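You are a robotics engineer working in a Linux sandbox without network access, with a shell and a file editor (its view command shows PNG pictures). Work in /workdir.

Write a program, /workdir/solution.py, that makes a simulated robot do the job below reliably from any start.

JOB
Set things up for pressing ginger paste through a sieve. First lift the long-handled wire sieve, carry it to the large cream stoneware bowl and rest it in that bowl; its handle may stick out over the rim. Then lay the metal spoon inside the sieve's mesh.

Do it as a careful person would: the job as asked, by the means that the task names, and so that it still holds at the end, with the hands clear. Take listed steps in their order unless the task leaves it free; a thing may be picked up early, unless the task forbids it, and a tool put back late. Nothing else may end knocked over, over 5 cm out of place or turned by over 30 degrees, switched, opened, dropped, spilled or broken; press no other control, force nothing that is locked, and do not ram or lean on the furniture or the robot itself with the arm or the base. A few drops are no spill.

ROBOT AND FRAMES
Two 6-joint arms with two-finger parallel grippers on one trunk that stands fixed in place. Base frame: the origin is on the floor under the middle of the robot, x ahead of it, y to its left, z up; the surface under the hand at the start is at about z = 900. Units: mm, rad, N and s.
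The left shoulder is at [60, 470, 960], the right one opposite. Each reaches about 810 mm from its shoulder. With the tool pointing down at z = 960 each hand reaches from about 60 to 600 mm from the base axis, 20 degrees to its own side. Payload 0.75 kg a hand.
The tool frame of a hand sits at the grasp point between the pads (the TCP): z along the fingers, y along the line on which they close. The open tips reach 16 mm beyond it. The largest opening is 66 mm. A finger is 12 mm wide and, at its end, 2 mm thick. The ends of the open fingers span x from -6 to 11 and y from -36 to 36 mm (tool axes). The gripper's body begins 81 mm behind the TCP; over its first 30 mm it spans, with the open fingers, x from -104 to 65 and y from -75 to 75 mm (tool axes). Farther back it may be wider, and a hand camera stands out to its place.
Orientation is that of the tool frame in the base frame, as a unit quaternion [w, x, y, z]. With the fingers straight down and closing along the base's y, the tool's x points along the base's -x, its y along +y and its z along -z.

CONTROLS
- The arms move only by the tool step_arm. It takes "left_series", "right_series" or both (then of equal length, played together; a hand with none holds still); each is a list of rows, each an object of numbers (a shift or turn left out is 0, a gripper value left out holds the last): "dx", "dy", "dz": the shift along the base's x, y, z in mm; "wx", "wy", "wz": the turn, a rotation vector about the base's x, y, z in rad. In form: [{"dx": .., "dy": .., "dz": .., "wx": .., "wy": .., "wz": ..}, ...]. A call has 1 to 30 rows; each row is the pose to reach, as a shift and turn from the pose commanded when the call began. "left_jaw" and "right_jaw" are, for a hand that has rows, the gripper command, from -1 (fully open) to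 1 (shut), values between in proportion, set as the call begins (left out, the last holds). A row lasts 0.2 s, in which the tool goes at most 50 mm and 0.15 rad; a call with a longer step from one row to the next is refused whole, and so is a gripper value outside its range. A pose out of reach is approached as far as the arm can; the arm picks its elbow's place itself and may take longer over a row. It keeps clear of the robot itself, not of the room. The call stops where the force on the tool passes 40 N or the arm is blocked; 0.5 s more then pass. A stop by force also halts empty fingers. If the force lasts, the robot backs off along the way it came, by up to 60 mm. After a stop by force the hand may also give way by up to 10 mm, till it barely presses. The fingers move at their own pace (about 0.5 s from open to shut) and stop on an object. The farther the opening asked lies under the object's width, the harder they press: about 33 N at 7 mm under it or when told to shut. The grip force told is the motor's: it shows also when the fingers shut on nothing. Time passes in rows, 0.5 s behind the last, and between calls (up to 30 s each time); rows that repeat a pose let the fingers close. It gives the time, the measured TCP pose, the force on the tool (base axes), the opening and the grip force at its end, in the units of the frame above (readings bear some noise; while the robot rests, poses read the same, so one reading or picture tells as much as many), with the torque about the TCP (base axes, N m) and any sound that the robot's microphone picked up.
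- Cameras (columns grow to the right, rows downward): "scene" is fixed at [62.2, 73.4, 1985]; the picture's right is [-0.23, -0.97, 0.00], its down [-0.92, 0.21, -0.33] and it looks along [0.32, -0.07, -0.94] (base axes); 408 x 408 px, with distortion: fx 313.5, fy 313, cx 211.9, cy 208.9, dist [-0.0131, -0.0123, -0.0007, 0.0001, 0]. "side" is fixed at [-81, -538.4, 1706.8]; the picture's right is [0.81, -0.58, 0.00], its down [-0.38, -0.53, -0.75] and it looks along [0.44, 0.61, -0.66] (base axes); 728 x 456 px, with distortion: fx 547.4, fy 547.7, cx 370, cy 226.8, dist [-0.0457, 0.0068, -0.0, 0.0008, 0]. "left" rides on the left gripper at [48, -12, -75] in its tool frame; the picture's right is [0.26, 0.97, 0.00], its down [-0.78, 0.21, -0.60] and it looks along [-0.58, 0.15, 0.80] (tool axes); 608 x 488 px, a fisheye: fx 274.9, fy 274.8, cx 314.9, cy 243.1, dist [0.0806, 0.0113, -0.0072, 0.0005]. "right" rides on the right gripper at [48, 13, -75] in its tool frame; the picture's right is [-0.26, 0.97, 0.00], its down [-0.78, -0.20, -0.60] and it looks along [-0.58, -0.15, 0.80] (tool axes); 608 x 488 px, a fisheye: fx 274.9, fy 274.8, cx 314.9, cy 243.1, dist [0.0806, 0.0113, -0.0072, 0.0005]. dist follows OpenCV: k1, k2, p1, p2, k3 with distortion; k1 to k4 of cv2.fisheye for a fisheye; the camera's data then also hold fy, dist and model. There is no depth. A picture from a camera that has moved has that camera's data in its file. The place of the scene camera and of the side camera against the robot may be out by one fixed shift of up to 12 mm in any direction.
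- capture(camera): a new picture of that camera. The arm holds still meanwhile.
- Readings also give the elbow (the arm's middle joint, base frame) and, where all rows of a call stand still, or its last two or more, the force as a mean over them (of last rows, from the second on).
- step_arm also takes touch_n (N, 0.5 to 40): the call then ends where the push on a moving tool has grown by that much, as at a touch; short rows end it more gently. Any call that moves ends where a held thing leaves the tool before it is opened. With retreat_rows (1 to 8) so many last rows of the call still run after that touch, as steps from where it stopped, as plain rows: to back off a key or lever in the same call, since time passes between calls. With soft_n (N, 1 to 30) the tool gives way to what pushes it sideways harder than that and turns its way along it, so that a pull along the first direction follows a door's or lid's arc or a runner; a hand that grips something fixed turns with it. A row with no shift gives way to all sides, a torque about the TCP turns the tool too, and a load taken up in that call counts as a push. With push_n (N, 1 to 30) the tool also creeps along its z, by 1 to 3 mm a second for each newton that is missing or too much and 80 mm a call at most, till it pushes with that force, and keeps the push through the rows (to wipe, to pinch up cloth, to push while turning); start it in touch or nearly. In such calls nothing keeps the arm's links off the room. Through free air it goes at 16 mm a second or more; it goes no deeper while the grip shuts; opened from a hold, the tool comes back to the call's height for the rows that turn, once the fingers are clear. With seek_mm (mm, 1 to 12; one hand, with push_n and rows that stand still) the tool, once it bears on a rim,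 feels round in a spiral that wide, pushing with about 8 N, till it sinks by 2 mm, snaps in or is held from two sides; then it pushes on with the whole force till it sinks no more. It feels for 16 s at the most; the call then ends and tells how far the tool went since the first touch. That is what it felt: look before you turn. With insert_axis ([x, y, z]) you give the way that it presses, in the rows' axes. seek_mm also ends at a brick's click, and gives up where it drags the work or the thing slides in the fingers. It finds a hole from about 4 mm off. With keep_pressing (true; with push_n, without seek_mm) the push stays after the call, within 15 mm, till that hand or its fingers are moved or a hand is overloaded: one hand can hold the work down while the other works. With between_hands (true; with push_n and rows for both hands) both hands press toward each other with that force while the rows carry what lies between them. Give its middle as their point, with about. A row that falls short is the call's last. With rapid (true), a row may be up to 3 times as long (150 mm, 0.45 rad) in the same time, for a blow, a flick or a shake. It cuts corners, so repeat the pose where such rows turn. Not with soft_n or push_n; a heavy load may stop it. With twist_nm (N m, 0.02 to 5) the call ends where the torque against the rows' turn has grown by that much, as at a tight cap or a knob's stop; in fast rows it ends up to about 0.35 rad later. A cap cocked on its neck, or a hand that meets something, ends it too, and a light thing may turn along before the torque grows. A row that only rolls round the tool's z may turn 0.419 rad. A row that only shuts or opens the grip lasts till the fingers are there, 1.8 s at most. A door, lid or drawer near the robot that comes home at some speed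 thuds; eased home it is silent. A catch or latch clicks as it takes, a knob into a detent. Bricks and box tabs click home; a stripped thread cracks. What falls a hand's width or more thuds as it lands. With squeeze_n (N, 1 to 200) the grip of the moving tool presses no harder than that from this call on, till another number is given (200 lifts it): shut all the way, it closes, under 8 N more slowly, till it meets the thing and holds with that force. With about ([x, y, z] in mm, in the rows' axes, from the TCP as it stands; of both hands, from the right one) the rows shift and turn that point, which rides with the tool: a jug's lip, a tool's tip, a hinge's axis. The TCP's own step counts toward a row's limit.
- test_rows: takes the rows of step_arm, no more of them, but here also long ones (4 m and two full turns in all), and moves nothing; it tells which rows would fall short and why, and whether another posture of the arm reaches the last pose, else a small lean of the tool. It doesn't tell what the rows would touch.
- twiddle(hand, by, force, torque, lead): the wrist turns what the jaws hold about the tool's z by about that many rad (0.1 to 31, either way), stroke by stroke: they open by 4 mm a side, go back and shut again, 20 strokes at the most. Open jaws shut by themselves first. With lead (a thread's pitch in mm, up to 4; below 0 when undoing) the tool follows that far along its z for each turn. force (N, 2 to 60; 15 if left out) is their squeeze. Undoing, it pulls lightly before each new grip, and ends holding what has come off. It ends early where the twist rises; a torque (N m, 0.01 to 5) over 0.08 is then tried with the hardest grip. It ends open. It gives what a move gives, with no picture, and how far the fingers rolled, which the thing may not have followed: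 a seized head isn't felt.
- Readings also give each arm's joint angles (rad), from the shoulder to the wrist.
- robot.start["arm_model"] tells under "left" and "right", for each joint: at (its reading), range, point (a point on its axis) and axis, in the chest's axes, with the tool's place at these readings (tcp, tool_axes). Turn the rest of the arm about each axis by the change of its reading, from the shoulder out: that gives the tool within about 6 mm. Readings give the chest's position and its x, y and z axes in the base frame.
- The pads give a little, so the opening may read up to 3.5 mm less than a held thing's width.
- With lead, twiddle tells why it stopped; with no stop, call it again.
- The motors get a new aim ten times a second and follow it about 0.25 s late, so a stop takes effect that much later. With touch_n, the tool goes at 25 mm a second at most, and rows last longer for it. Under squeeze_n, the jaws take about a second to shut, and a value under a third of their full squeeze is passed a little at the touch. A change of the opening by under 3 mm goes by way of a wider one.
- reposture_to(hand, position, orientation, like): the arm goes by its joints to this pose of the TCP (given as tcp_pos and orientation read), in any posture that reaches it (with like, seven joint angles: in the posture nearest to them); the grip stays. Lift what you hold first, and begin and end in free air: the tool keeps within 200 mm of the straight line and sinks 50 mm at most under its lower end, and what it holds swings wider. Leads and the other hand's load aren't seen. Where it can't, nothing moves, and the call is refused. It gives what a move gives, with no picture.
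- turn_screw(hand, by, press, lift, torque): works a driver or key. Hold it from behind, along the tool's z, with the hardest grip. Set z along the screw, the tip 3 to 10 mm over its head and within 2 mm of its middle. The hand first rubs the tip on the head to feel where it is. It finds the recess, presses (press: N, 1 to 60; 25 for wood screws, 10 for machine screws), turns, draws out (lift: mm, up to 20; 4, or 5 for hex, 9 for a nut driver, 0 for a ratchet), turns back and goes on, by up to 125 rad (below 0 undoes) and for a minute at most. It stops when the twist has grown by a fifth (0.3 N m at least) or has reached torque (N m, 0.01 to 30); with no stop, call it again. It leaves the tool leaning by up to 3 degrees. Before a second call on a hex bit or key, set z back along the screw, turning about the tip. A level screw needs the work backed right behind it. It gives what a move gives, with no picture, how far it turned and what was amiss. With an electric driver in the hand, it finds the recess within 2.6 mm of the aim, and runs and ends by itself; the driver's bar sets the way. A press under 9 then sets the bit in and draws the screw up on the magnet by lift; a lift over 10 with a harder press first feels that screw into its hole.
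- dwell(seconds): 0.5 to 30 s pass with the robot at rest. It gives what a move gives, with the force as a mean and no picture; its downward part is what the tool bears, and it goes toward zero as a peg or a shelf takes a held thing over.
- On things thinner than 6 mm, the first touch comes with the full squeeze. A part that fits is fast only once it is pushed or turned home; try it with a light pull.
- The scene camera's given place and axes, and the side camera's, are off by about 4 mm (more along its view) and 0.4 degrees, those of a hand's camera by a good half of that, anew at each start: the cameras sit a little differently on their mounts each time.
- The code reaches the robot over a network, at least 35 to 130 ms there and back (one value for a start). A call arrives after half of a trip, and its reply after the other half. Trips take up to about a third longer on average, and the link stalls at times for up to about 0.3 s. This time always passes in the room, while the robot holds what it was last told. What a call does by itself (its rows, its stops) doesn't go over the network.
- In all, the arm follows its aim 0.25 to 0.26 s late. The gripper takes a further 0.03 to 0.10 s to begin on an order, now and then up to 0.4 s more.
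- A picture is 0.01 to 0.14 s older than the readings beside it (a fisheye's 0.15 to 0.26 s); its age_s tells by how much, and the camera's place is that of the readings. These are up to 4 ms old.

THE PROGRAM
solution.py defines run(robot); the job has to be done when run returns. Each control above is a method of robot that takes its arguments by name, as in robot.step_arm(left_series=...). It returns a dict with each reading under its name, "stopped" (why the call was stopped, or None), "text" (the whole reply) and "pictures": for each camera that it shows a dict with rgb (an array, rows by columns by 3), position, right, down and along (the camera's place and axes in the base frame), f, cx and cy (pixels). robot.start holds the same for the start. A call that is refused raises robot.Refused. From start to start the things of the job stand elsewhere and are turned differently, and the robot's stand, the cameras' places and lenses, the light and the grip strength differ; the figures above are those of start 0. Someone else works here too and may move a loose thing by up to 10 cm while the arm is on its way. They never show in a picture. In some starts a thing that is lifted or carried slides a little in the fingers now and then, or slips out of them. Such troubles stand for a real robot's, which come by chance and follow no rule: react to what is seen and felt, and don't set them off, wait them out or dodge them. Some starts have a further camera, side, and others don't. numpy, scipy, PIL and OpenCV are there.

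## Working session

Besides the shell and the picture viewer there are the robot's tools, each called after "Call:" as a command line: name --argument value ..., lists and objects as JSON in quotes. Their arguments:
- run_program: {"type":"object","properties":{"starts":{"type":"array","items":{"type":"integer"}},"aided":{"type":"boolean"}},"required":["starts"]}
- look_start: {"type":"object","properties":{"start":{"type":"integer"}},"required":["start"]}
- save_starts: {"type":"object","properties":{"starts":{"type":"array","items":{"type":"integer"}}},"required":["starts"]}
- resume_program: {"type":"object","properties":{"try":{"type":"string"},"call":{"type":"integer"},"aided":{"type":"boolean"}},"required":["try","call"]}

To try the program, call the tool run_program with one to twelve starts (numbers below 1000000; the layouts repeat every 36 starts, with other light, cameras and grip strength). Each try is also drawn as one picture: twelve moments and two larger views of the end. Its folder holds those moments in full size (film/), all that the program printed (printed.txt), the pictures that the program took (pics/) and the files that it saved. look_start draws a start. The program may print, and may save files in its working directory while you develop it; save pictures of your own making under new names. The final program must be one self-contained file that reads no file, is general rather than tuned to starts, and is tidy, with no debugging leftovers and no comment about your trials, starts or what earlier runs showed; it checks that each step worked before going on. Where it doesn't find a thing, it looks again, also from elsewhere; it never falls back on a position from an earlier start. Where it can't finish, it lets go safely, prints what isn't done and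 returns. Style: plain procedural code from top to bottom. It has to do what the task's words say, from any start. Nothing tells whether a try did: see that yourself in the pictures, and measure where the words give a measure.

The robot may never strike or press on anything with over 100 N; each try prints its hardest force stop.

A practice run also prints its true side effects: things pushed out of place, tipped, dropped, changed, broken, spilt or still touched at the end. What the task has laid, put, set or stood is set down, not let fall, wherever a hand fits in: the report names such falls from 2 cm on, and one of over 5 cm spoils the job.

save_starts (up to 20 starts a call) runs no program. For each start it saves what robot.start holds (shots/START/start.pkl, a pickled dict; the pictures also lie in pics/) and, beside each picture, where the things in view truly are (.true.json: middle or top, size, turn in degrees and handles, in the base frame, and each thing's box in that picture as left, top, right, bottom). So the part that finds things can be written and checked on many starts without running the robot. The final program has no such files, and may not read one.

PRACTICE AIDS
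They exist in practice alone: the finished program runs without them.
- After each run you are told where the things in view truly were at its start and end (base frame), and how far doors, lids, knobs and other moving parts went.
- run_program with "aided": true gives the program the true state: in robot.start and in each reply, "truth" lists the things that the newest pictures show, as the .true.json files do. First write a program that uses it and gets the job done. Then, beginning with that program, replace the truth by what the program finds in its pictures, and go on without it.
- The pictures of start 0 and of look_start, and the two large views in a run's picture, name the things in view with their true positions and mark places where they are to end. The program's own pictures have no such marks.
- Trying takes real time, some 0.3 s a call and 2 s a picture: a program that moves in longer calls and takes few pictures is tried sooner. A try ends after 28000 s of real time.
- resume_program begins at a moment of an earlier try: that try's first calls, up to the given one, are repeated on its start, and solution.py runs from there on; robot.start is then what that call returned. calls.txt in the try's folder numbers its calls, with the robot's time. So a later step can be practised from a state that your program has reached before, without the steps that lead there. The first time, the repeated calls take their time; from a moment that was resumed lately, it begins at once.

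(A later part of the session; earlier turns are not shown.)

```bash
cd /workdir; cat src/0_head.py src/2_plan.py
```

```text
"""Rest the wire sieve in the stoneware bowl, then lay the spoon in its mesh.

A pose is [x, y, z, yaw, pitch, roll] in mm and degrees; a positive pitch lifts the +x end.
The frame of a hand sits at the TCP, with z back along the fingers and its camera on the -x side.
"""
from collections import Counter

import cv2
import numpy as np
from scipy.spatial import cKDTree
from scipy.spatial.transform import Rotation as Rot

COUNTER = 900.0
HANDS = ("right", "left")
SHOULDER = {"right": np.array([60.0, -470.0, 960.0]), "left": np.array([60.0, 470.0, 960.0])}
UPPER_ARM, FOREARM, WRIST = 305.9, 299.9, 199.7
# From shoulder to wrist; beyond the easy stretch, joint friction can pass for a push.
EASY_STRETCH, STRETCH, FULL_STRETCH = 572.0, 586.0, 599.0
PARK = {"right": np.array([300, -470, 1260, 25, 28, 0.0]), "left": np.array([300, 470, 1260, -35, 28, 0.0])}
EYE = np.array([-48, 0, 75, 0, 0, 0.0])
TARGET = {"sieve": "bowl", "spoon": "sieve"}
TOOL_DOWN = Rot.from_quat([0, 1, 0, 0])
RNG = np.random.default_rng(0)


# Poses and shapes

def turns(poses):
    return Rot.from_euler("ZYX", np.asarray(poses, float)[..., 3:] * [1, -1, 1], degrees=True)


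def posed(place, turn):
    return np.concatenate([place, turn.as_euler("ZYX", degrees=True) * [1, -1, 1]], -1)


def chain(outer, inner):
    """The pose inner, given in the frame outer, in the frame that outer is given in."""
    outer, inner = np.asarray(outer, float), np.asarray(inner, float)
    return posed(outer[..., :3] + turns(outer).apply(inner[..., :3]), turns(outer) * turns(inner))


def invert(pose):
    back = turns(pose).inv()
    return posed(-back.apply(np.asarray(pose, float)[..., :3]), back)


def placed(poses, points):
    """Points of a shape at each of the poses."""
    return points[:, :3] @ turns(poses).as_matrix().swapaxes(-1, -2) + np.asarray(poses)[..., None, :3]


def wrap(degrees):
    return (degrees + 180) % 360 - 180


def apart(a, b):
    return np.linalg.norm(np.asarray(a)[..., :2] - np.asarray(b)[..., :2], axis=-1)


def raised(pose, mm):
    return pose + np.array([0, 0, mm, 0, 0, 0])


def grid(*ranges):
    return np.stack(np.meshgrid(*ranges, indexing="ij"), -1).reshape(-1, len(ranges)).astype(float)


def ring(rx, ry=None, x=0.0, z=0.0, count=72):
    a = np.linspace(0, 2 * np.pi, count + 1)
    return np.c_[x + rx * np.cos(a), (ry or rx) * np.sin(a), np.full(count + 1, z)]


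def balls(points, radius):
    return np.c_[points, np.full(len(points), radius)]


# Planning

BOWL_WALL = np.vstack([ring(r, z=z) for r, z in ((128, 0), (121, 0), (121, -25), (113, -50), (101, -75), (83, -100))])
HAND_BODY = np.r_[balls(grid([0], [-50, -25, 0, 25, 50], [103]), 29), balls(grid([-12, 12], [-30, 30], [62]), 17),
                  balls(grid([0], [-24, 24], [32]), 13), balls(grid([-55], [-12, 12], [82]), 13),
                  balls([(-38, 0, 102)], 14), balls(grid([52, 80], [0], [108]), 28),
                  balls(grid([5], [0], [135, 157, 179, 200]), 26)]
ARM_RADII = np.array([22, 22, 22, 22, 22, 22, 24, 34, 42, 42, 38, 34, 34, 34])  # from the wrist toward the shoulder
LEANING = 45.0  # angle of the hand to the sieve at which the end of the handle bears on the hand
HANDLE_ASIDE = {"right": 180, "left": 125}  # yaw of a handle laid by that hand at which the left arm can reach past it
TIPPED = np.array([0, 0, 7, 0, -14.7, 0])  # from the sieve standing on its mesh to its handle lying on the counter
FINGERTIPS = balls(grid([0], [-22, 22], [-9, 8]), 7)
SIEVE_FRAME = np.r_[ring(88, count=36), grid(np.arange(100, 239, 11.5), [-11, 11], [0]), grid([-104], [-12, 12], [0])]
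SIEVE_SOLID = np.r_[balls(SIEVE_FRAME[::2], 4), balls(np.r_[ring(45, z=-35, count=8), [(0, 0, -50)]], 30)]
HEAD = np.array([63, 0, 6, 0, 0, 0.0])
SPOON_SOLID = np.r_[balls(grid(np.arange(-90, 31, 20), [0], [7]), 6), balls(grid([50, 76], [0], [10]), 18)]


def arm_joints(hand, poses):
    """Wrist, elbow, the wrist's distance from the shoulder, and its bend and twist in degrees."""
    _, across, back = turns(poses).as_matrix().transpose(2, 0, 1)
    wrist = poses[:, :3] + WRIST * back
    span = np.linalg.norm(wrist - SHOULDER[hand], axis=1, keepdims=True)
    out = (wrist - SHOULDER[hand]) / span
    up = ([0, 0, 1] - out * out[:, 2:]) / np.sqrt(1 - out[:, 2:] ** 2)
    along = np.minimum((span ** 2 + UPPER_ARM ** 2 - FOREARM ** 2) / (2 * span), UPPER_ARM)
    elbow = SHOULDER[hand] + along * out + np.sqrt(UPPER_ARM ** 2 - along ** 2) * up
    hinge = np.cross(back, wrist - elbow)
    bend = np.arctan2(np.linalg.norm(hinge, axis=1), ((elbow - wrist) * back).sum(1))
    twist = np.arctan2((np.cross(hinge, across) * back).sum(1), (hinge * across).sum(1))
    return wrist, elbow, span[:, 0], np.degrees(bend), np.degrees(twist)


def bearing(hand, poses):
    return np.degrees(np.arctan2(poses[..., 1] - SHOULDER[hand][1], poses[..., 0] - SHOULDER[hand][0]))


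def reachable(hand, poses):
    _, _, span, bend, twist = arm_joints(hand, poses)
    twist = np.maximum(np.abs(twist), np.abs(wrap(poses[:, 3] - bearing(hand, poses))))
    return (span < STRETCH + 1) & (span > 280) & (bend > 17) & (bend < 121) & (twist < 160)


def overreach(hand, poses, stretch):
    """The level shift by which each wrist lies beyond that stretch of the arm."""
    wrist = arm_joints(hand, poses)[0] - SHOULDER[hand]
    allowed = np.sqrt(np.maximum(stretch ** 2 - wrist[:, 2:] ** 2, 1))
    return wrist * [1, 1, 0] * np.maximum(1 - allowed / np.linalg.norm(wrist[:, :2], axis=1, keepdims=True), 0)


def drawn_in(hand, poses, stretch=STRETCH):
    """The poses, leant and then moved toward the shoulder where the arm is too short for them."""
    lean = np.cross(overreach(hand, poses, stretch), [0, 0, 1]) / WRIST
    lean /= np.maximum(np.linalg.norm(lean, axis=1, keepdims=True) / 0.2, 1)
    poses = posed(poses[:, :3], Rot.from_rotvec(lean) * turns(poses))
    return posed(poses[:, :3] - overreach(hand, poses, stretch), turns(poses))


def gap(tree, centres, radii):
    return (np.minimum(tree.query(centres, distance_upper_bound=80)[0], 80) - radii).min(-1)


def clearance(hand, poses, tree):
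    """The least room in mm round hand and arm at each pose; far below zero if out of reach."""
    room = np.full(len(poses), -200.0)
    ok = reachable(hand, poses)
    if ok.any():
        wrist, elbow = arm_joints(hand, poses[ok])[:2]
        arm = np.concatenate([np.linspace(wrist, elbow, 11, axis=1)[:, 1:],
                              np.linspace(elbow, SHOULDER[hand], 8, axis=1)[:, 1:5]], 1)
        body = placed(poses[ok], HAND_BODY)
        room[ok] = np.minimum(gap(tree, body, HAND_BODY[:, 3]), gap(tree, arm, ARM_RADII))
    return room


def crowding(room):
    return np.exp(np.minimum((15 - room) / 7, 20))


def between(hand, start, goal, count):
    """Poses from start to goal, swinging round the shoulder."""
    ends = np.array([start, goal], float)
    angle = bearing(hand, ends)
    polar = np.c_[angle, apart(ends, SHOULDER[hand]), ends[:, 2], wrap(ends[:, 3] - angle), ends[:, 4:]]
    a, r, z, twist, pitch, roll = np.linspace(*polar, count + 1)[1:].T
    x, y = SHOULDER[hand][0] + r * np.cos(np.radians(a)), SHOULDER[hand][1] + r * np.sin(np.radians(a))
    return drawn_in(hand, np.c_[x, y, z, a + twist, pitch, roll])


def headroom(hand, poses, tree, load):
    """Like clearance, but with the fingertips and with what they hold."""
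    parts = FINGERTIPS if load is None else np.r_[FINGERTIPS, load]
    return np.minimum(clearance(hand, poses, tree), gap(tree, placed(poses, parts), parts[:, 3]))


def lookout(hand, goal, middle, tree, marks=None):
    """A roomy pose near the goal in which the camera points at the middle of a thing, with nothing hiding the marks."""
    turn, pitch, share, back = grid(np.arange(-40, 41, 20), np.arange(-6, 49, 6), [0.3, 0.6, 0.9], [90, 120, 150, 180]).T
    aims = np.c_[goal[:3] + share[:, None] * (middle[:3] - goal[:3]), goal[3] + turn, pitch, 0 * turn]
    ideal = chain(aims, back[:, None] * [0, 0, 1, 0, 0, 0])
    poses = drawn_in(hand, ideal)
    cost = (turn / 30) ** 2 + ((pitch - min(goal[4], 30)) / 20) ** 2 + np.abs(back - 120) / np.where(back < 120, 10, 60)
    cost += ((1 - share) * apart(goal, middle) / 70) ** 2 + (apart(poses, ideal) / 15) ** 2
    cost += 12 * (turns(poses) * turns(ideal).inv()).magnitude() + crowding(headroom(hand, poses, tree, None) - 8)
    if marks is not None:
        sight_lines = np.linspace(chain(poses, EYE)[:, None, :3], marks, 20, axis=1).reshape(len(poses), -1, 3)
        cost += crowding(gap(tree, sight_lines, 18))
    return poses[cost.argmin()]


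def overlooks(job, tree):
    """Two hands and poses, turned well apart, from which to look squarely into the sieve."""
    yaw, pitch, back = grid(np.arange(-120, 121, 15), np.arange(-12, 49, 6), [130, 160]).T
    aims = np.c_[np.tile(job["sieve"][:3], (len(yaw), 1)), yaw, pitch, 0 * yaw]
    poses = chain(aims, back[:, None] * [-0.2, 0, 1, 0, 0, 0])
    eye = chain(invert(job["sieve"]), chain(poses, EYE))
    slant = apart(eye, [0, 0]) / eye[:, 2]
    cost = [crowding(headroom(hand, poses, tree, None) - 15) + stance_cost(hand, poses, tree, ()) for hand in HANDS]
    cost, found = np.array(cost) + (slant / 0.3) ** 2, []
    for _ in range(2):
        hand, best = np.unravel_index(cost.argmin(), cost.shape)
        found.append((HANDS[hand], poses[best]))
        cost[:, np.abs(yaw - yaw[best]) < 70] = np.inf
    return found


def threshold(hand, goal, tree):
    """The roomiest pose a few centimetres short of the goal."""
    poses = np.array([raised(chain(goal, [0, 0, back, 0, 0, 0]), up) for back, up in ((55, 0), (40, 15), (20, 30), (0, 45))])
    poses = drawn_in(hand, poses)
    return poses[np.minimum(clearance(hand, poses, tree), 15).argmax()]


def route(hand, start, goal, tree, load=None):
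    """Corners of the roomiest way up, across and down, and the least room along it."""
    best = None
    for height in np.arange(goal[2], max(goal[2], 1190) + 1, 20):
        tops = np.array([raised(start, max(height - start[2], 0)), raised(goal, height - goal[2])])
        corners = [start, *drawn_in(hand, tops, EASY_STRETCH), *drawn_in(hand, goal[None])]
        poses = np.vstack([between(hand, a, b, n) for a, b, n in zip(corners, corners[1:], (6, 30, 6))])
        room = headroom(hand, poses, tree, load)
        cost = crowding(room - 10).sum() + height / 15
        if best is None or cost < best[0]:
            best = cost, corners[1:], room.min()
    return best[1:]


def stance_cost(hand, poses, tree, rises=(35, 70, 110, 150)):
    """Low where the hand has room, also on its way down and up, and the arm some reach and twist to spare."""
    _, _, span, _, twist = arm_joints(hand, poses)
    room = clearance(hand, poses, tree)
    for rise in rises:
        roomy = room > 0
        if roomy.any():
            above = drawn_in(hand, raised(poses[roomy], rise), STRETCH if rise < 50 else EASY_STRETCH)
            room[roomy] = np.minimum(room[roomy], clearance(hand, above, tree))
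    return crowding(room - 5) + 40 * (room < 3) + crowding(STRETCH - span + 8) / 2 + (twist / 140) ** 6


def grips_of(name):
    """Poses of a hand in the frame of the lying thing, and how much each is disliked."""
    if name == "sieve":
        handle = grid([116], [0], [-7], [180], np.arange(-5, 38, 3), [0])
        side, way, pitch = grid(np.r_[-140:-39:20, 40:141:20], [-1, 1], [-15, 0, 15, 30]).T
        rim = np.c_[82 * np.cos(np.radians(side)), 82 * np.sin(np.radians(side)), 0 * side - 14, side + 90 * way, 0 * side]
        rim = chain(np.c_[rim, 18 * way], pitch[:, None] * [0, 0, 0, 0, 1, 0])
        return np.r_[handle, rim], np.r_[0.5 + ((handle[:, 4] - 22) / 22) ** 2, (pitch / 40) ** 2]
    grips = grid([-70, -50, -30, -12, 0, 10, 20], [0], [16], [0, 180], np.r_[-8:33:8, 36:53:4], [0])
    return grips, np.minimum(((grips[:, 0] - 8) / 22) ** 2, 2 + np.abs(grips[:, 0]) / 40) + ((grips[:, 4] - 15) / 40) ** 2


def by_handle(name, grips):
    return (name == "sieve") & (grips[..., 0] > 100)


def carried(name, grips, width=22):
    """The grips as they are once the thing hangs in the hand: the spoon lines up, the sieve's handle leans on the hand.

    The fingers converge toward their tips, so their opening tells how deep that handle lies between them.
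    """
    grips = np.array(grips, float)
    if name == "spoon":
        grips[..., 3], grips[..., 5] = 180 * np.round(grips[..., 3] / 180), 0
    grips[by_handle(name, grips)] = [108, 0, -11, 180, 43.5, 0] + (min(width, 23) - 22) * np.array([0, 0, 5.5, 0, 3, 0])
    return grips


def rests_of(job, name, grip):
    """Poses in which the thing, carried in that grip, lies at its goal, and how much each is disliked."""
    if name == "sieve":
        yaw, pitch = grid(np.arange(-180, 180, 5), np.arange(13, 38, 3)).T
        rests = chain(np.c_[np.tile(job["bowl"][:3], (len(yaw), 1)), yaw, 0 * yaw, 0 * yaw], [16, 0, -27, 0, 0, 0])
        rests[:, 4] = pitch
        drop = job["bowl"][2] + 15 - chain(rests, grip)[:, 2]  # what the mesh has yet to go when the fingers meet the rim
        return rests, (drop / 14) ** 2 + 1000 * (drop > 40)
    side, slope, roll = grid(np.arange(-180, 180, 10), [12, 20, 28], [-36, -18, 0, 18, 36]).T
    rests = spoon_across(job["sieve"], side, slope, 0)  # far round from the handle the rim is low, and the stem slides out
    rests[:, 5] = roll
    room = gap(cKDTree(placed(job["bowl"], BOWL_WALL)), placed(rests, SPOON_SOLID), SPOON_SOLID[:, 3])
    return rests, ((slope - 25) / 14) ** 2 + (side / 115) ** 4 + (roll / 28) ** 2 + crowding(room + 16)


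def on_counter(name, x, y, yaw):
    z, pitch = (80, -6.3) if name == "sieve" else (0, 0)
    return np.stack(np.broadcast_arrays(x, y, COUNTER + z, yaw, pitch, 0), -1).astype(float)


def surroundings(job, *names):
    """A search tree of the clutter, the bowl and the named things."""
    shapes = {"sieve": SIEVE_FRAME, "spoon": SPOON_SOLID}
    parts = [placed(job[name], shapes[name]) for name in names if job[name] is not None]
    return cKDTree(np.vstack([job["clutter"], placed(job["bowl"], BOWL_WALL), *parts]))


def obstacles(job, name):
    return surroundings(job, "sieve") if name == "spoon" else surroundings(job)


def pair_costs(hand, things, grips, tree):
    """The stance cost of each grip (columns) on each pose of a thing (rows)."""
    poses = chain(np.repeat(things, len(grips), 0), np.tile(grips, (len(things), 1)))
    return stance_cost(hand, poses, tree).reshape(len(things), len(grips))


def spare_places(job, name, count):
    """Random clear poses on the counter, among the places where the things first stood."""
    x, y = (RNG.dirichlet([0.6] * len(job["ground"]), count) @ job["ground"]).T
    places = on_counter(name, x, y, RNG.uniform(-180, 180, count))
    solid = SIEVE_SOLID if name == "sieve" else SPOON_SOLID
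    points = placed(places, solid)
    clear = gap(surroundings(job, "spoon" if name == "sieve" else "sieve"), points, solid[:, 3]) > 22
    return places[clear & ((name == "sieve") | (points[..., 0].min(1) > job["ground"][:, 0].min() - 40))]


def plan_drag(job, hand, tree):
    """Cost, grip and end of the best way to draw the spoon closer with the fingertips in its head."""
    head = chain(job["spoon"], HEAD)
    turn, pitch, short, way = grid(range(-15, 16, 5), range(20, 57, 2), range(0, 41, 5), range(-40, 41, 10)).T
    ahead, zero = bearing(hand, head), 0 * turn
    tips = chain(np.r_[head[:3], ahead, 0, 0], np.c_[16 - short, zero, zero, turn, pitch, zero])
    pull = np.c_[-130 * np.cos(np.radians(ahead + way)), -130 * np.sin(np.radians(ahead + way)), zero, zero, zero - 16, zero]
    poses = [chain(tips + share * pull, [0, 0, 16, 0, 0, 0]) for share in (0, 0.3, 0.6, 1)]
    cost = stance_cost(hand, poses[0], tree) + (pitch / 56) ** 8 + short / 8 + (way / 40) ** 2
    for on_way in poses:
        cost += (crowding(clearance(hand, on_way, tree) - 8) + crowding(gap(tree, on_way[:, None, :3], 20))) / 3
    best = cost.argmin()
    grip = chain(invert(job["spoon"]), poses[0][best])
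    return cost[best], grip, chain(poses[-1][best], invert(grip))


def dragging(name, grip):
    return name == "spoon" and grip[0] > 30


def load_of(name, grip):
    """The held thing as balls in the hand's frame; the sieve may hang a little lower than it should."""
    solid, sags = (SIEVE_SOLID, (0, 9)) if name == "sieve" else (SPOON_SOLID, (0,))
    poses = [invert(carried(name, grip) + [0, 0, 0, 0, sag, 0]) for sag in sags]
    return np.vstack([np.c_[placed(pose, solid), solid[:, 3]] for pose in poses])


def set_down_pose(name, grip, place):
    """The pose of the hand as it lets go of the thing at that place; the sieve tips over unless its handle is kept up."""
    if name == "sieve":
        place = np.r_[place[:2], COUNTER + 80, place[3], 1, 0]
    return chain(place, np.r_[grip[:3], carried(name, grip)[3], grip[4:]])


def passage_cost(job, name, hand, grip, place, tree):
    """Low if there is a roomy way for the held thing from where it lies to the place."""
    height = 90 if by_handle(name, grip) else 35
    start, end = raised(chain(job[name], grip), height), raised(set_down_pose(name, grip, place), height)
    return crowding(route(hand, start, end, tree, load_of(name, grip))[1] + 6)


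def plan_move(job, name):
    """The best way on: cost, hand, its pose on the lying thing, and where to regrip (None: straight to the goal)."""
    tree = obstacles(job, name)
    grips, dislike = grips_of(name)
    rests, rest_cost = rests_of(job, name, carried(name, grips[0]))
    skews = grid([0], [0], [0], np.arange(-40, 41, 10), [0], [-14, 0, 14]) if name == "spoon" else np.zeros((1, 6))
    tried = grips[:, None] + skews
    final = by_handle(name, grips) if name == "sieve" else grips[:, 0] > -25  # by rim or tail, a thing is only shifted
    hemmed_in = (name == "sieve") * crowding(gap(cKDTree(job["clutter"]), placed(job["sieve"], SIEVE_FRAME), 0))
    pick, picked, finish, options = {}, {}, {}, []
    for hand in HANDS:
        cost = pair_costs(hand, job[name][None], tried.reshape(-1, 6), tree).reshape(len(grips), -1)
        cost += (skews[:, 3] / 24) ** 2 + (skews[:, 5] / 16) ** 2
        pick[hand] = cost.min(1) + dislike + job["setbacks"][hand, name] * (1.5 + RNG.random(len(grips)))
        picked[hand] = tried[np.arange(len(grips)), cost.argmin(1)]
        finish[hand] = np.full(len(grips), np.inf)
        finish[hand][final] = (pair_costs(hand, rests, carried(name, grips[final]), tree) + rest_cost[:, None]).min(0)
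        total = pick[hand] + finish[hand] + hemmed_in
        options.append((total.min(), hand, picked[hand][total.argmin()], None))
    places = spare_places(job, name, 6000)[:1200]
    if min(option[0] for option in options) > 5 and len(places):
        onward = np.full(len(places), np.inf)
        for hand in HANDS:
            good = np.argsort(finish[hand] + dislike)[:40]
            cost = pair_costs(hand, places, grips[good], tree) + (finish[hand] + dislike)[good]
            onward = np.minimum(onward, cost.min(1))
        onward += (name == "sieve") * (wrap(places[:, 3] - job[name][3]) / 120) ** 2
        places, onward = places[np.argsort(onward)[:300]], np.sort(onward)[:300]
        for hand in HANDS:
            good = np.argsort(pick[hand])[:50]
            total = pair_costs(hand, places, grips[good], tree) + pick[hand][good] + onward[:, None] + 2.5
            for best in np.argsort(total.min(1))[:20]:
                grip = picked[hand][good[total[best].argmin()]]
                cost = total[best].min() + passage_cost(job, name, hand, grip, places[best], tree)
                options.append((cost, hand, grip, places[best]))
            if name == "spoon":
                cost, grip, via = plan_drag(job, hand, tree)
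                options.append((cost + onward.min() + 6 + 2 * job["setbacks"][hand, name], hand, grip, via))
    return min(options, key=lambda option: option[0])


def plan_rest(job, name, hand, grip):
    """The cost and the pose of the best way to lay the held thing at its goal."""
    rests, rest_cost = rests_of(job, name, grip)
    cost = stance_cost(hand, chain(rests, grip), obstacles(job, name)) + rest_cost
    if name == "sieve":
        cost += (wrap(rests[:, 3] - HANDLE_ASIDE[hand]) / 25) ** 2
    return cost.min(), rests[cost.argmin()]
```

```bash
cd /workdir; cat src/3_move.py; sed -n 80,115p src/debug.py; cat lg.sh; sed -n 1,75p runs/058_start2045/log.txt | cut -c1-200
```

```text
# Moving

def hand_pose(job, hand):
    w, x, y, z = job["reading"][hand + "_orientation"]
    return posed(job["reading"][hand + "_tcp_pos"], Rot.from_quat([x, y, z, w]) * TOOL_DOWN)


def opening(job, hand):
    return job["reading"][hand + "_grip_width"]


def play(job, hand, poses, **options):
    """One call that takes the hand through the poses; False if it was stopped."""
    start = hand_pose(job, hand)
    shifts = np.c_[poses[:, :3] - start[:3], (turns(poses) * turns(start).inv()).as_rotvec()]
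    rows = [dict(zip(("dx", "dy", "dz", "wx", "wy", "wz"), row.tolist())) for row in shifts]
    try:
        job["reading"] = job["robot"].step_arm(**{hand + "_series": rows}, **options)
    except job["robot"].Refused:
        return False
    return not job["reading"]["stopped"]


def glide(job, hand, goal, step=30, **options):
    """Move to the goal at about step mm a row; a stop ends it, unless it came from friction in a stretched arm."""
    for _ in range(4):
        start = hand_pose(job, hand)
        trace = np.vstack([start, between(hand, start, goal, 20)])
        length = np.linalg.norm(np.diff(trace[:, :3], axis=0), axis=1).max()
        angle = (turns(trace[1:]) * turns(trace[:-1]).inv()).magnitude().max()
        count = int(20 * max(length, 300 * angle) / step) + 1
        poses = between(hand, start, goal, count)[:29]
        if play(job, hand, np.vstack([poses, poses[-1]]), **options):
            if count <= 29:
                return True
        else:
            here = hand_pose(job, hand)
            if arm_joints(hand, here[None])[2][0] < EASY_STRETCH - 5 or np.linalg.norm(here[:3] - start[:3]) < 8:
                break
    return False


def settle(job, hand, goal, step=15, within=2.5):
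    """Move to the goal and take up what the soft joints leave over."""
    for _ in range(3):
        if not glide(job, hand, goal, step):
            return False
        if np.linalg.norm(hand_pose(job, hand)[:3] - drawn_in(hand, goal[None])[0, :3]) < within:
            break
    return True


def set_jaws(job, hand, width, squeeze=200, rows=5):
    poses = np.tile(hand_pose(job, hand), (rows, 1))
    return play(job, hand, poses, squeeze_n=squeeze, **{hand + "_jaw": 1 - width / 33})


def travel(job, hand, goal, tree, load=None):
    """Go to the goal over whatever stands in the way; an empty hand doesn't set out where there is no room."""
    corners, room = route(hand, hand_pose(job, hand), goal, tree, load)
    if room < 0 and load is None:
        return False
    for corner in corners[:2]:
        if np.linalg.norm(corner[:3] - hand_pose(job, hand)[:3]) > 8 and not glide(job, hand, corner):
            return False
    return settle(job, hand, goal, 20)


def bear_down(job, hand, **options):
    """Let the hand creep down for a moment, or keep it lightly on what it has met."""
    return play(job, hand, np.tile(hand_pose(job, hand), (7, 1)), push_n=3, insert_axis=[0, 0, -1], **options)


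def sink(job, hand, lowest):
    """Let the hand creep down till it bears on something or has come to the lowest height."""
    while hand_pose(job, hand)[2] > lowest:
        top = hand_pose(job, hand)[2]
        if not bear_down(job, hand):
            return False
        if top - hand_pose(job, hand)[2] < 2:
            break
    return True


def touch_down(job, hand, goal, height, beyond=30):
    """Lower the hand from that height over the goal till it bears on something or is that far beyond the goal."""
    return settle(job, hand, raised(goal, height), 12) and sink(job, hand, goal[2] - beyond)


def lift(job, hand, mm):
    goal = drawn_in(hand, raised(hand_pose(job, hand), mm)[None], STRETCH if mm < 50 else EASY_STRETCH)[0]
    return settle(job, hand, goal, 12, within=12)


def park(job, hand):
    """Raise the empty hand and take it aside, out of the cameras' sight lines."""
    if np.linalg.norm(hand_pose(job, hand)[:3] - PARK[hand][:3]) > 40:
        x, y, z, yaw, pitch, roll = hand_pose(job, hand)
        top = np.array([[x, y, max(z, 1180), yaw, min(pitch, 35), roll]])
        settle(job, hand, drawn_in(hand, top, EASY_STRETCH)[0], 15, within=20)
        glide(job, hand, PARK[hand], 40, **{hand + "_jaw": -1})
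hook('pick_up', lambda r, job, h, n, *a: log('  pick_up', r, state(job, h)))
def both(job, what):
    tree = surroundings(job, "sieve"); log('  BOTH', what)
    for hand, pose in overlooks(job, tree):
        travel(job, hand, pose, tree); view = picture(job, hand); park(job, hand)
        find_spoon_in_sieve(view, find_near(view, SIEVE, job["sieve"], 6, 16)[0])
if BOTH:
    hook('locate_spoon', lambda r, job, v: LAST.get('both') or LAST.update(both=1) or both(job, 'empty'))
    hook('spoon_in_mesh', lambda r, job: r and both(job, 'full'))
_carry = carry
def carry(job, h, n, grip, goal):
    if n == DROP and not LAST.get('dropped'):
        LAST['dropped'] = 1
        corners, _ = route(h, hand_pose(job, h), goal, obstacles(job, n), load_of(n, grip))
        share = np.random.default_rng().choice([0, 0, 0.3, 0.6])
        glide(job, h, corners[0])
        if share: glide(job, h, between(h, corners[0], corners[1], 10)[int(share * 10)])
        set_jaws(job, h, 50, rows=2); set_jaws(job, h, 0); job['robot'].capture(camera='scene')
        log('DROPPED', share, state(job, h), truth(n))
        return False
    return _carry(job, h, n, grip, goal)
class Spy:
    def __init__(s, r): s.r, s.start, s.Refused, s.n = r, dict(r.start, pictures=dict.fromkeys(CAMS)), r.Refused, 0
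    def capture(s, **k):
        r = s.r.capture(**k); s.n += 1; LAST['pic'] = s.n
        for t in r.get('truth', []): TR[t['name']] = t
        return r
    def step_arm(s, **k): s.n += 1; return s.r.step_arm(**k)
_run = run
def run(robot):
    try: _run(Spy(robot))
    finally: log('END sieve', truth('sieve'), 'spoon', truth('spoon'), 'bowl', truth('bowl')[:2])
#!/bin/sh
# compact logs of a run batch
for d in runs/$1*; do echo "== $d"; grep -v "^SURVEY bowl\|^lookout.*room [1-9][0-9]\|^pick_up True\|^let go\|^lay_in True\|^marks\|^short \[-\?[0-9] -\?[0-9] -\?[0-9] " $d/log.txt | sed 's/ F\[[^]]*\]//; s/^sight \([a-z]*\) \([0-9.]*\) \[[^]]*\]/  see \1 \2/; s/bowl \([0-9.]*\) \[[^]]*\]/\1/g' | cut -c1-150 | grep "${2:-.}"; done
SURVEY bowl 1.68 [-9 -0 0 0] | sieve_in_bowl 0.32 [-62 -100 -62 22] | sieve 0.45 [-10 -2 1 0] | rea 2.0[569 -287] | jar 0.6[688 -209] | bot 0.4[725 -147] | tub 0.6[464 -480] | pan 1.2[698 206]
SURVEY spoon 0.31 [-6 -1 -3 -0]
PLAN sieve cost 2.5 right [116 0 -7 180 19 0] via None
rest cost 4.9 [377 134 998 -140 22 0] hand [297 67 1028 40 21 0]
lookout [299 68 1123 40 36 -0] room 38
sight bowl 0.65 [395 143 1024 -2 1 1] err [-4 -2 -1 -2 1 1] pic 13
marks bowl 0.93 [-7 -5 0 0] | bowl 0.87 [-14 5 0 0]
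lookout [398 -225 1083 91 24 0] room 38
sight sieve 0.42 [405 -115 980 -92 -8 -2] err [5 2 0 -2 -1 -2] pic 16
sight sieve 0.26 [414 -176 980 -91 -6 0] err [3 -0 0 -1 -0 0] pic 22
SURVEY bowl 1.67 [-9 -0 0 0] | sieve_in_bowl 0.32 [-73 -41 -62 22] | sieve 0.42 [-12 -0 -33 0] | rea 1.9[567 -291] | jar 0.6[687 -211] | bot 0.4[721 -143] | tub 0.6[461 -483] | pan 1.0[698 205]
SURVEY spoon 0.31 [-5 -1 -2 -0]
PLAN sieve cost 3.9 right [116 0 -7 180 22 0] via None
rest cost 4.9 [378 134 998 -140 22 0] hand [298 67 1028 40 21 0]
lookout [299 68 1123 40 36 -0] room 38
sight bowl 0.67 [396 144 1023 -2 2 1] err [-3 -1 -2 -2 2 1] pic 33
marks bowl 0.93 [-7 -5 0 0] | bowl 0.87 [-14 5 0 0]
lookout [342 -274 1077 57 30 0] room 38
sight sieve 0.44 [416 -177 975 -90 -9 -2] err [5 -1 -5 0 -3 -2] pic 36
SURVEY bowl 1.67 [-10 -0 0 0] | sieve_in_bowl 0.32 [-73 -41 -62 22] | sieve 0.42 [-11 -0 -33 0] | rea 1.9[567 -292] | jar 0.6[687 -210] | bot 0.4[722 -144] | tub 0.6[461 -480] | pan 1.1[699 205]
SURVEY spoon 0.22 [-21 90 -97 -0]
PLAN sieve cost 5.5 right [116 0 -7 180 28 0] via None
rest cost 4.9 [377 134 998 -140 22 0] hand [297 67 1028 40 21 0]
lookout [298 68 1123 40 36 -0] room 38
sight bowl 0.64 [396 144 1025 -2 3 1] err [-3 -1 0 -2 3 1] pic 48
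marks bowl 0.93 [-7 -5 0 0] | bowl 0.86 [-14 5 0 0]
lookout [343 -274 1077 57 30 -0] room 38
sight sieve 0.45 [418 -178 976 -91 -8 -2] err [7 -2 -4 -1 -2 -2] pic 51
SURVEY bowl 1.67 [-10 -0 0 0] | sieve_in_bowl 0.32 [-73 -41 -62 22] | sieve 0.41 [-12 -0 -33 0] | rea 1.8[567 -291] | jar 0.6[687 -210] | bot 0.4[721 -143] | tub 0.6[460 -480] | pan 1.1[698 205]
SURVEY spoon 0.31 [-4 -1 -3 -0]
PLAN sieve cost 7.3 right [116 0 -7 180 25 0] via None
rest cost 4.9 [377 134 998 -140 22 0] hand [297 67 1028 40 21 0]
lookout [299 68 1123 40 36 -0] room 38
sight bowl 0.64 [395 144 1027 1 2 1] err [-4 -1 2 1 2 1] pic 63
marks bowl 0.93 [-7 -5 0 0] | bowl 0.87 [-14 5 0 0]
lookout [341 -275 1077 57 30 0] room 38
sight sieve 0.44 [415 -176 976 -91 -7 -1] err [4 0 -4 -1 -1 -1] pic 66
SURVEY bowl 1.67 [-9 -0 0 0] | sieve_in_bowl 0.32 [-73 -41 -62 22] | sieve 0.41 [-12 -0 -33 0] | rea 1.9[567 -292] | jar 0.6[689 -211] | bot 0.4[722 -144] | tub 0.6[461 -480] | pan 1.1[698 205]
SURVEY spoon 0.20 [129 91 163 -0]
PLAN sieve cost 8.9 right [116 0 -7 180 28 0] via None
rest cost 4.9 [378 134 998 -140 22 0] hand [298 67 1028 40 21 0]
lookout [299 68 1123 40 36 -0] room 38
sight bowl 0.66 [396 144 1023 -2 2 1] err [-3 -1 -2 -2 2 1] pic 77
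marks bowl 0.93 [-7 -5 0 0] | bowl 0.87 [-14 5 0 0]
lookout [342 -274 1077 57 30 0] room 38
sight sieve 0.47 [415 -177 975 -90 -9 -1] err [4 -1 -4 0 -2 -1] pic 80
SURVEY bowl 1.68 [-9 -0 0 0] | sieve_in_bowl 0.32 [-73 -41 -62 22] | sieve 0.42 [-11 -0 -33 0] | rea 1.9[567 -291] | jar 0.6[687 -211] | bot 0.5[722 -144] | tub 0.6[461 -480] | pan 1.1[700 205]
SURVEY spoon 0.31 [-4 -1 -3 -0]
PLAN sieve cost 10.1 right [116 0 -7 180 25 0] via None
rest cost 4.9 [378 134 998 -140 22 0] hand [298 67 1028 40 21 0]
lookout [299 68 1123 40 36 -0] room 38
short [2 3 -11 -0 -1 -0] of [299 68 1123 40 36 -0]
sight bowl 0.61 [395 144 1024 1 3 0] err [-4 -1 -1 1 3 0] pic 93
marks bowl 0.93 [-7 -5 0 0] | bowl 0.87 [-14 5 0 0]
lookout [341 -274 1077 57 30 0] room 38
sight sieve 0.45 [417 -176 975 -89 -9 -1] err [6 -0 -5 1 -3 -1] pic 98
SURVEY bowl 1.67 [-9 -0 0 0] | sieve_in_bowl 0.31 [-73 -41 -61 22] | sieve 0.42 [-12 -0 -33 0] | rea 2.0[569 -287] | jar 0.6[680 -200] | bot 0.4[725 -147] | tub 0.6[466 -479] | pan 1.0[699 205]
SURVEY spoon 0.31 [-5 -1 -2 -0]
PLAN sieve cost 11.7 right [116 0 -7 180 13 0] via None
rest cost 4.9 [377 134 998 -140 22 0] hand [297 67 1028 40 21 0]
lookout [299 68 1123 40 36 -0] room 38
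sight bowl 0.65 [395 144 1025 -2 3 1] err [-4 -1 -0 -2 3 1] pic 109
marks bowl 0.93 [-7 -5 0 0] | bowl 0.87 [-14 5 0 0]
lookout [354 -255 1087 57 18 0] room 38
sight sieve 0.40 [416 -178 978 -92 -6 -2] err [5 -2 -2 -2 0 -2] pic 112
short [-3 0 4 0 1 -0] of [354 -257 1180 57 18 0]
SURVEY bowl 1.67 [-8 -0 0 0] | sieve_in_bowl 0.31 [-73 -41 -62 22] | sieve 0.42 [-12 -0 -33 0] | rea 1.9[568 -291] | jar 0.6[688 -209] | bot 0.4[721 -143] | tub 0.6[464 -483] | pan 1.1[698 205]
SURVEY spoon 0.31 [-4 -1 -3 -0]
PLAN sieve cost 12.9 right [116 0 -7 180 19 0] via None
rest cost 4.9 [378 134 998 -140 22 0] hand [298 67 1028 40 21 0]
lookout [300 68 1123 40 36 -0] room 38
sight bowl 0.65 [396 146 1024 -1 3 1] err [-3 1 -1 -1 3 1] pic 124
marks bowl 0.93 [-7 -5 0 0] | bowl 0.87 [-14 5 0 0]
lookout [347 -263 1083 57 24 0] room 38
sight sieve 0.30 [414 -178 980 -128 -3 -2] err [3 -2 0 -38 3 -2] pic 127
```

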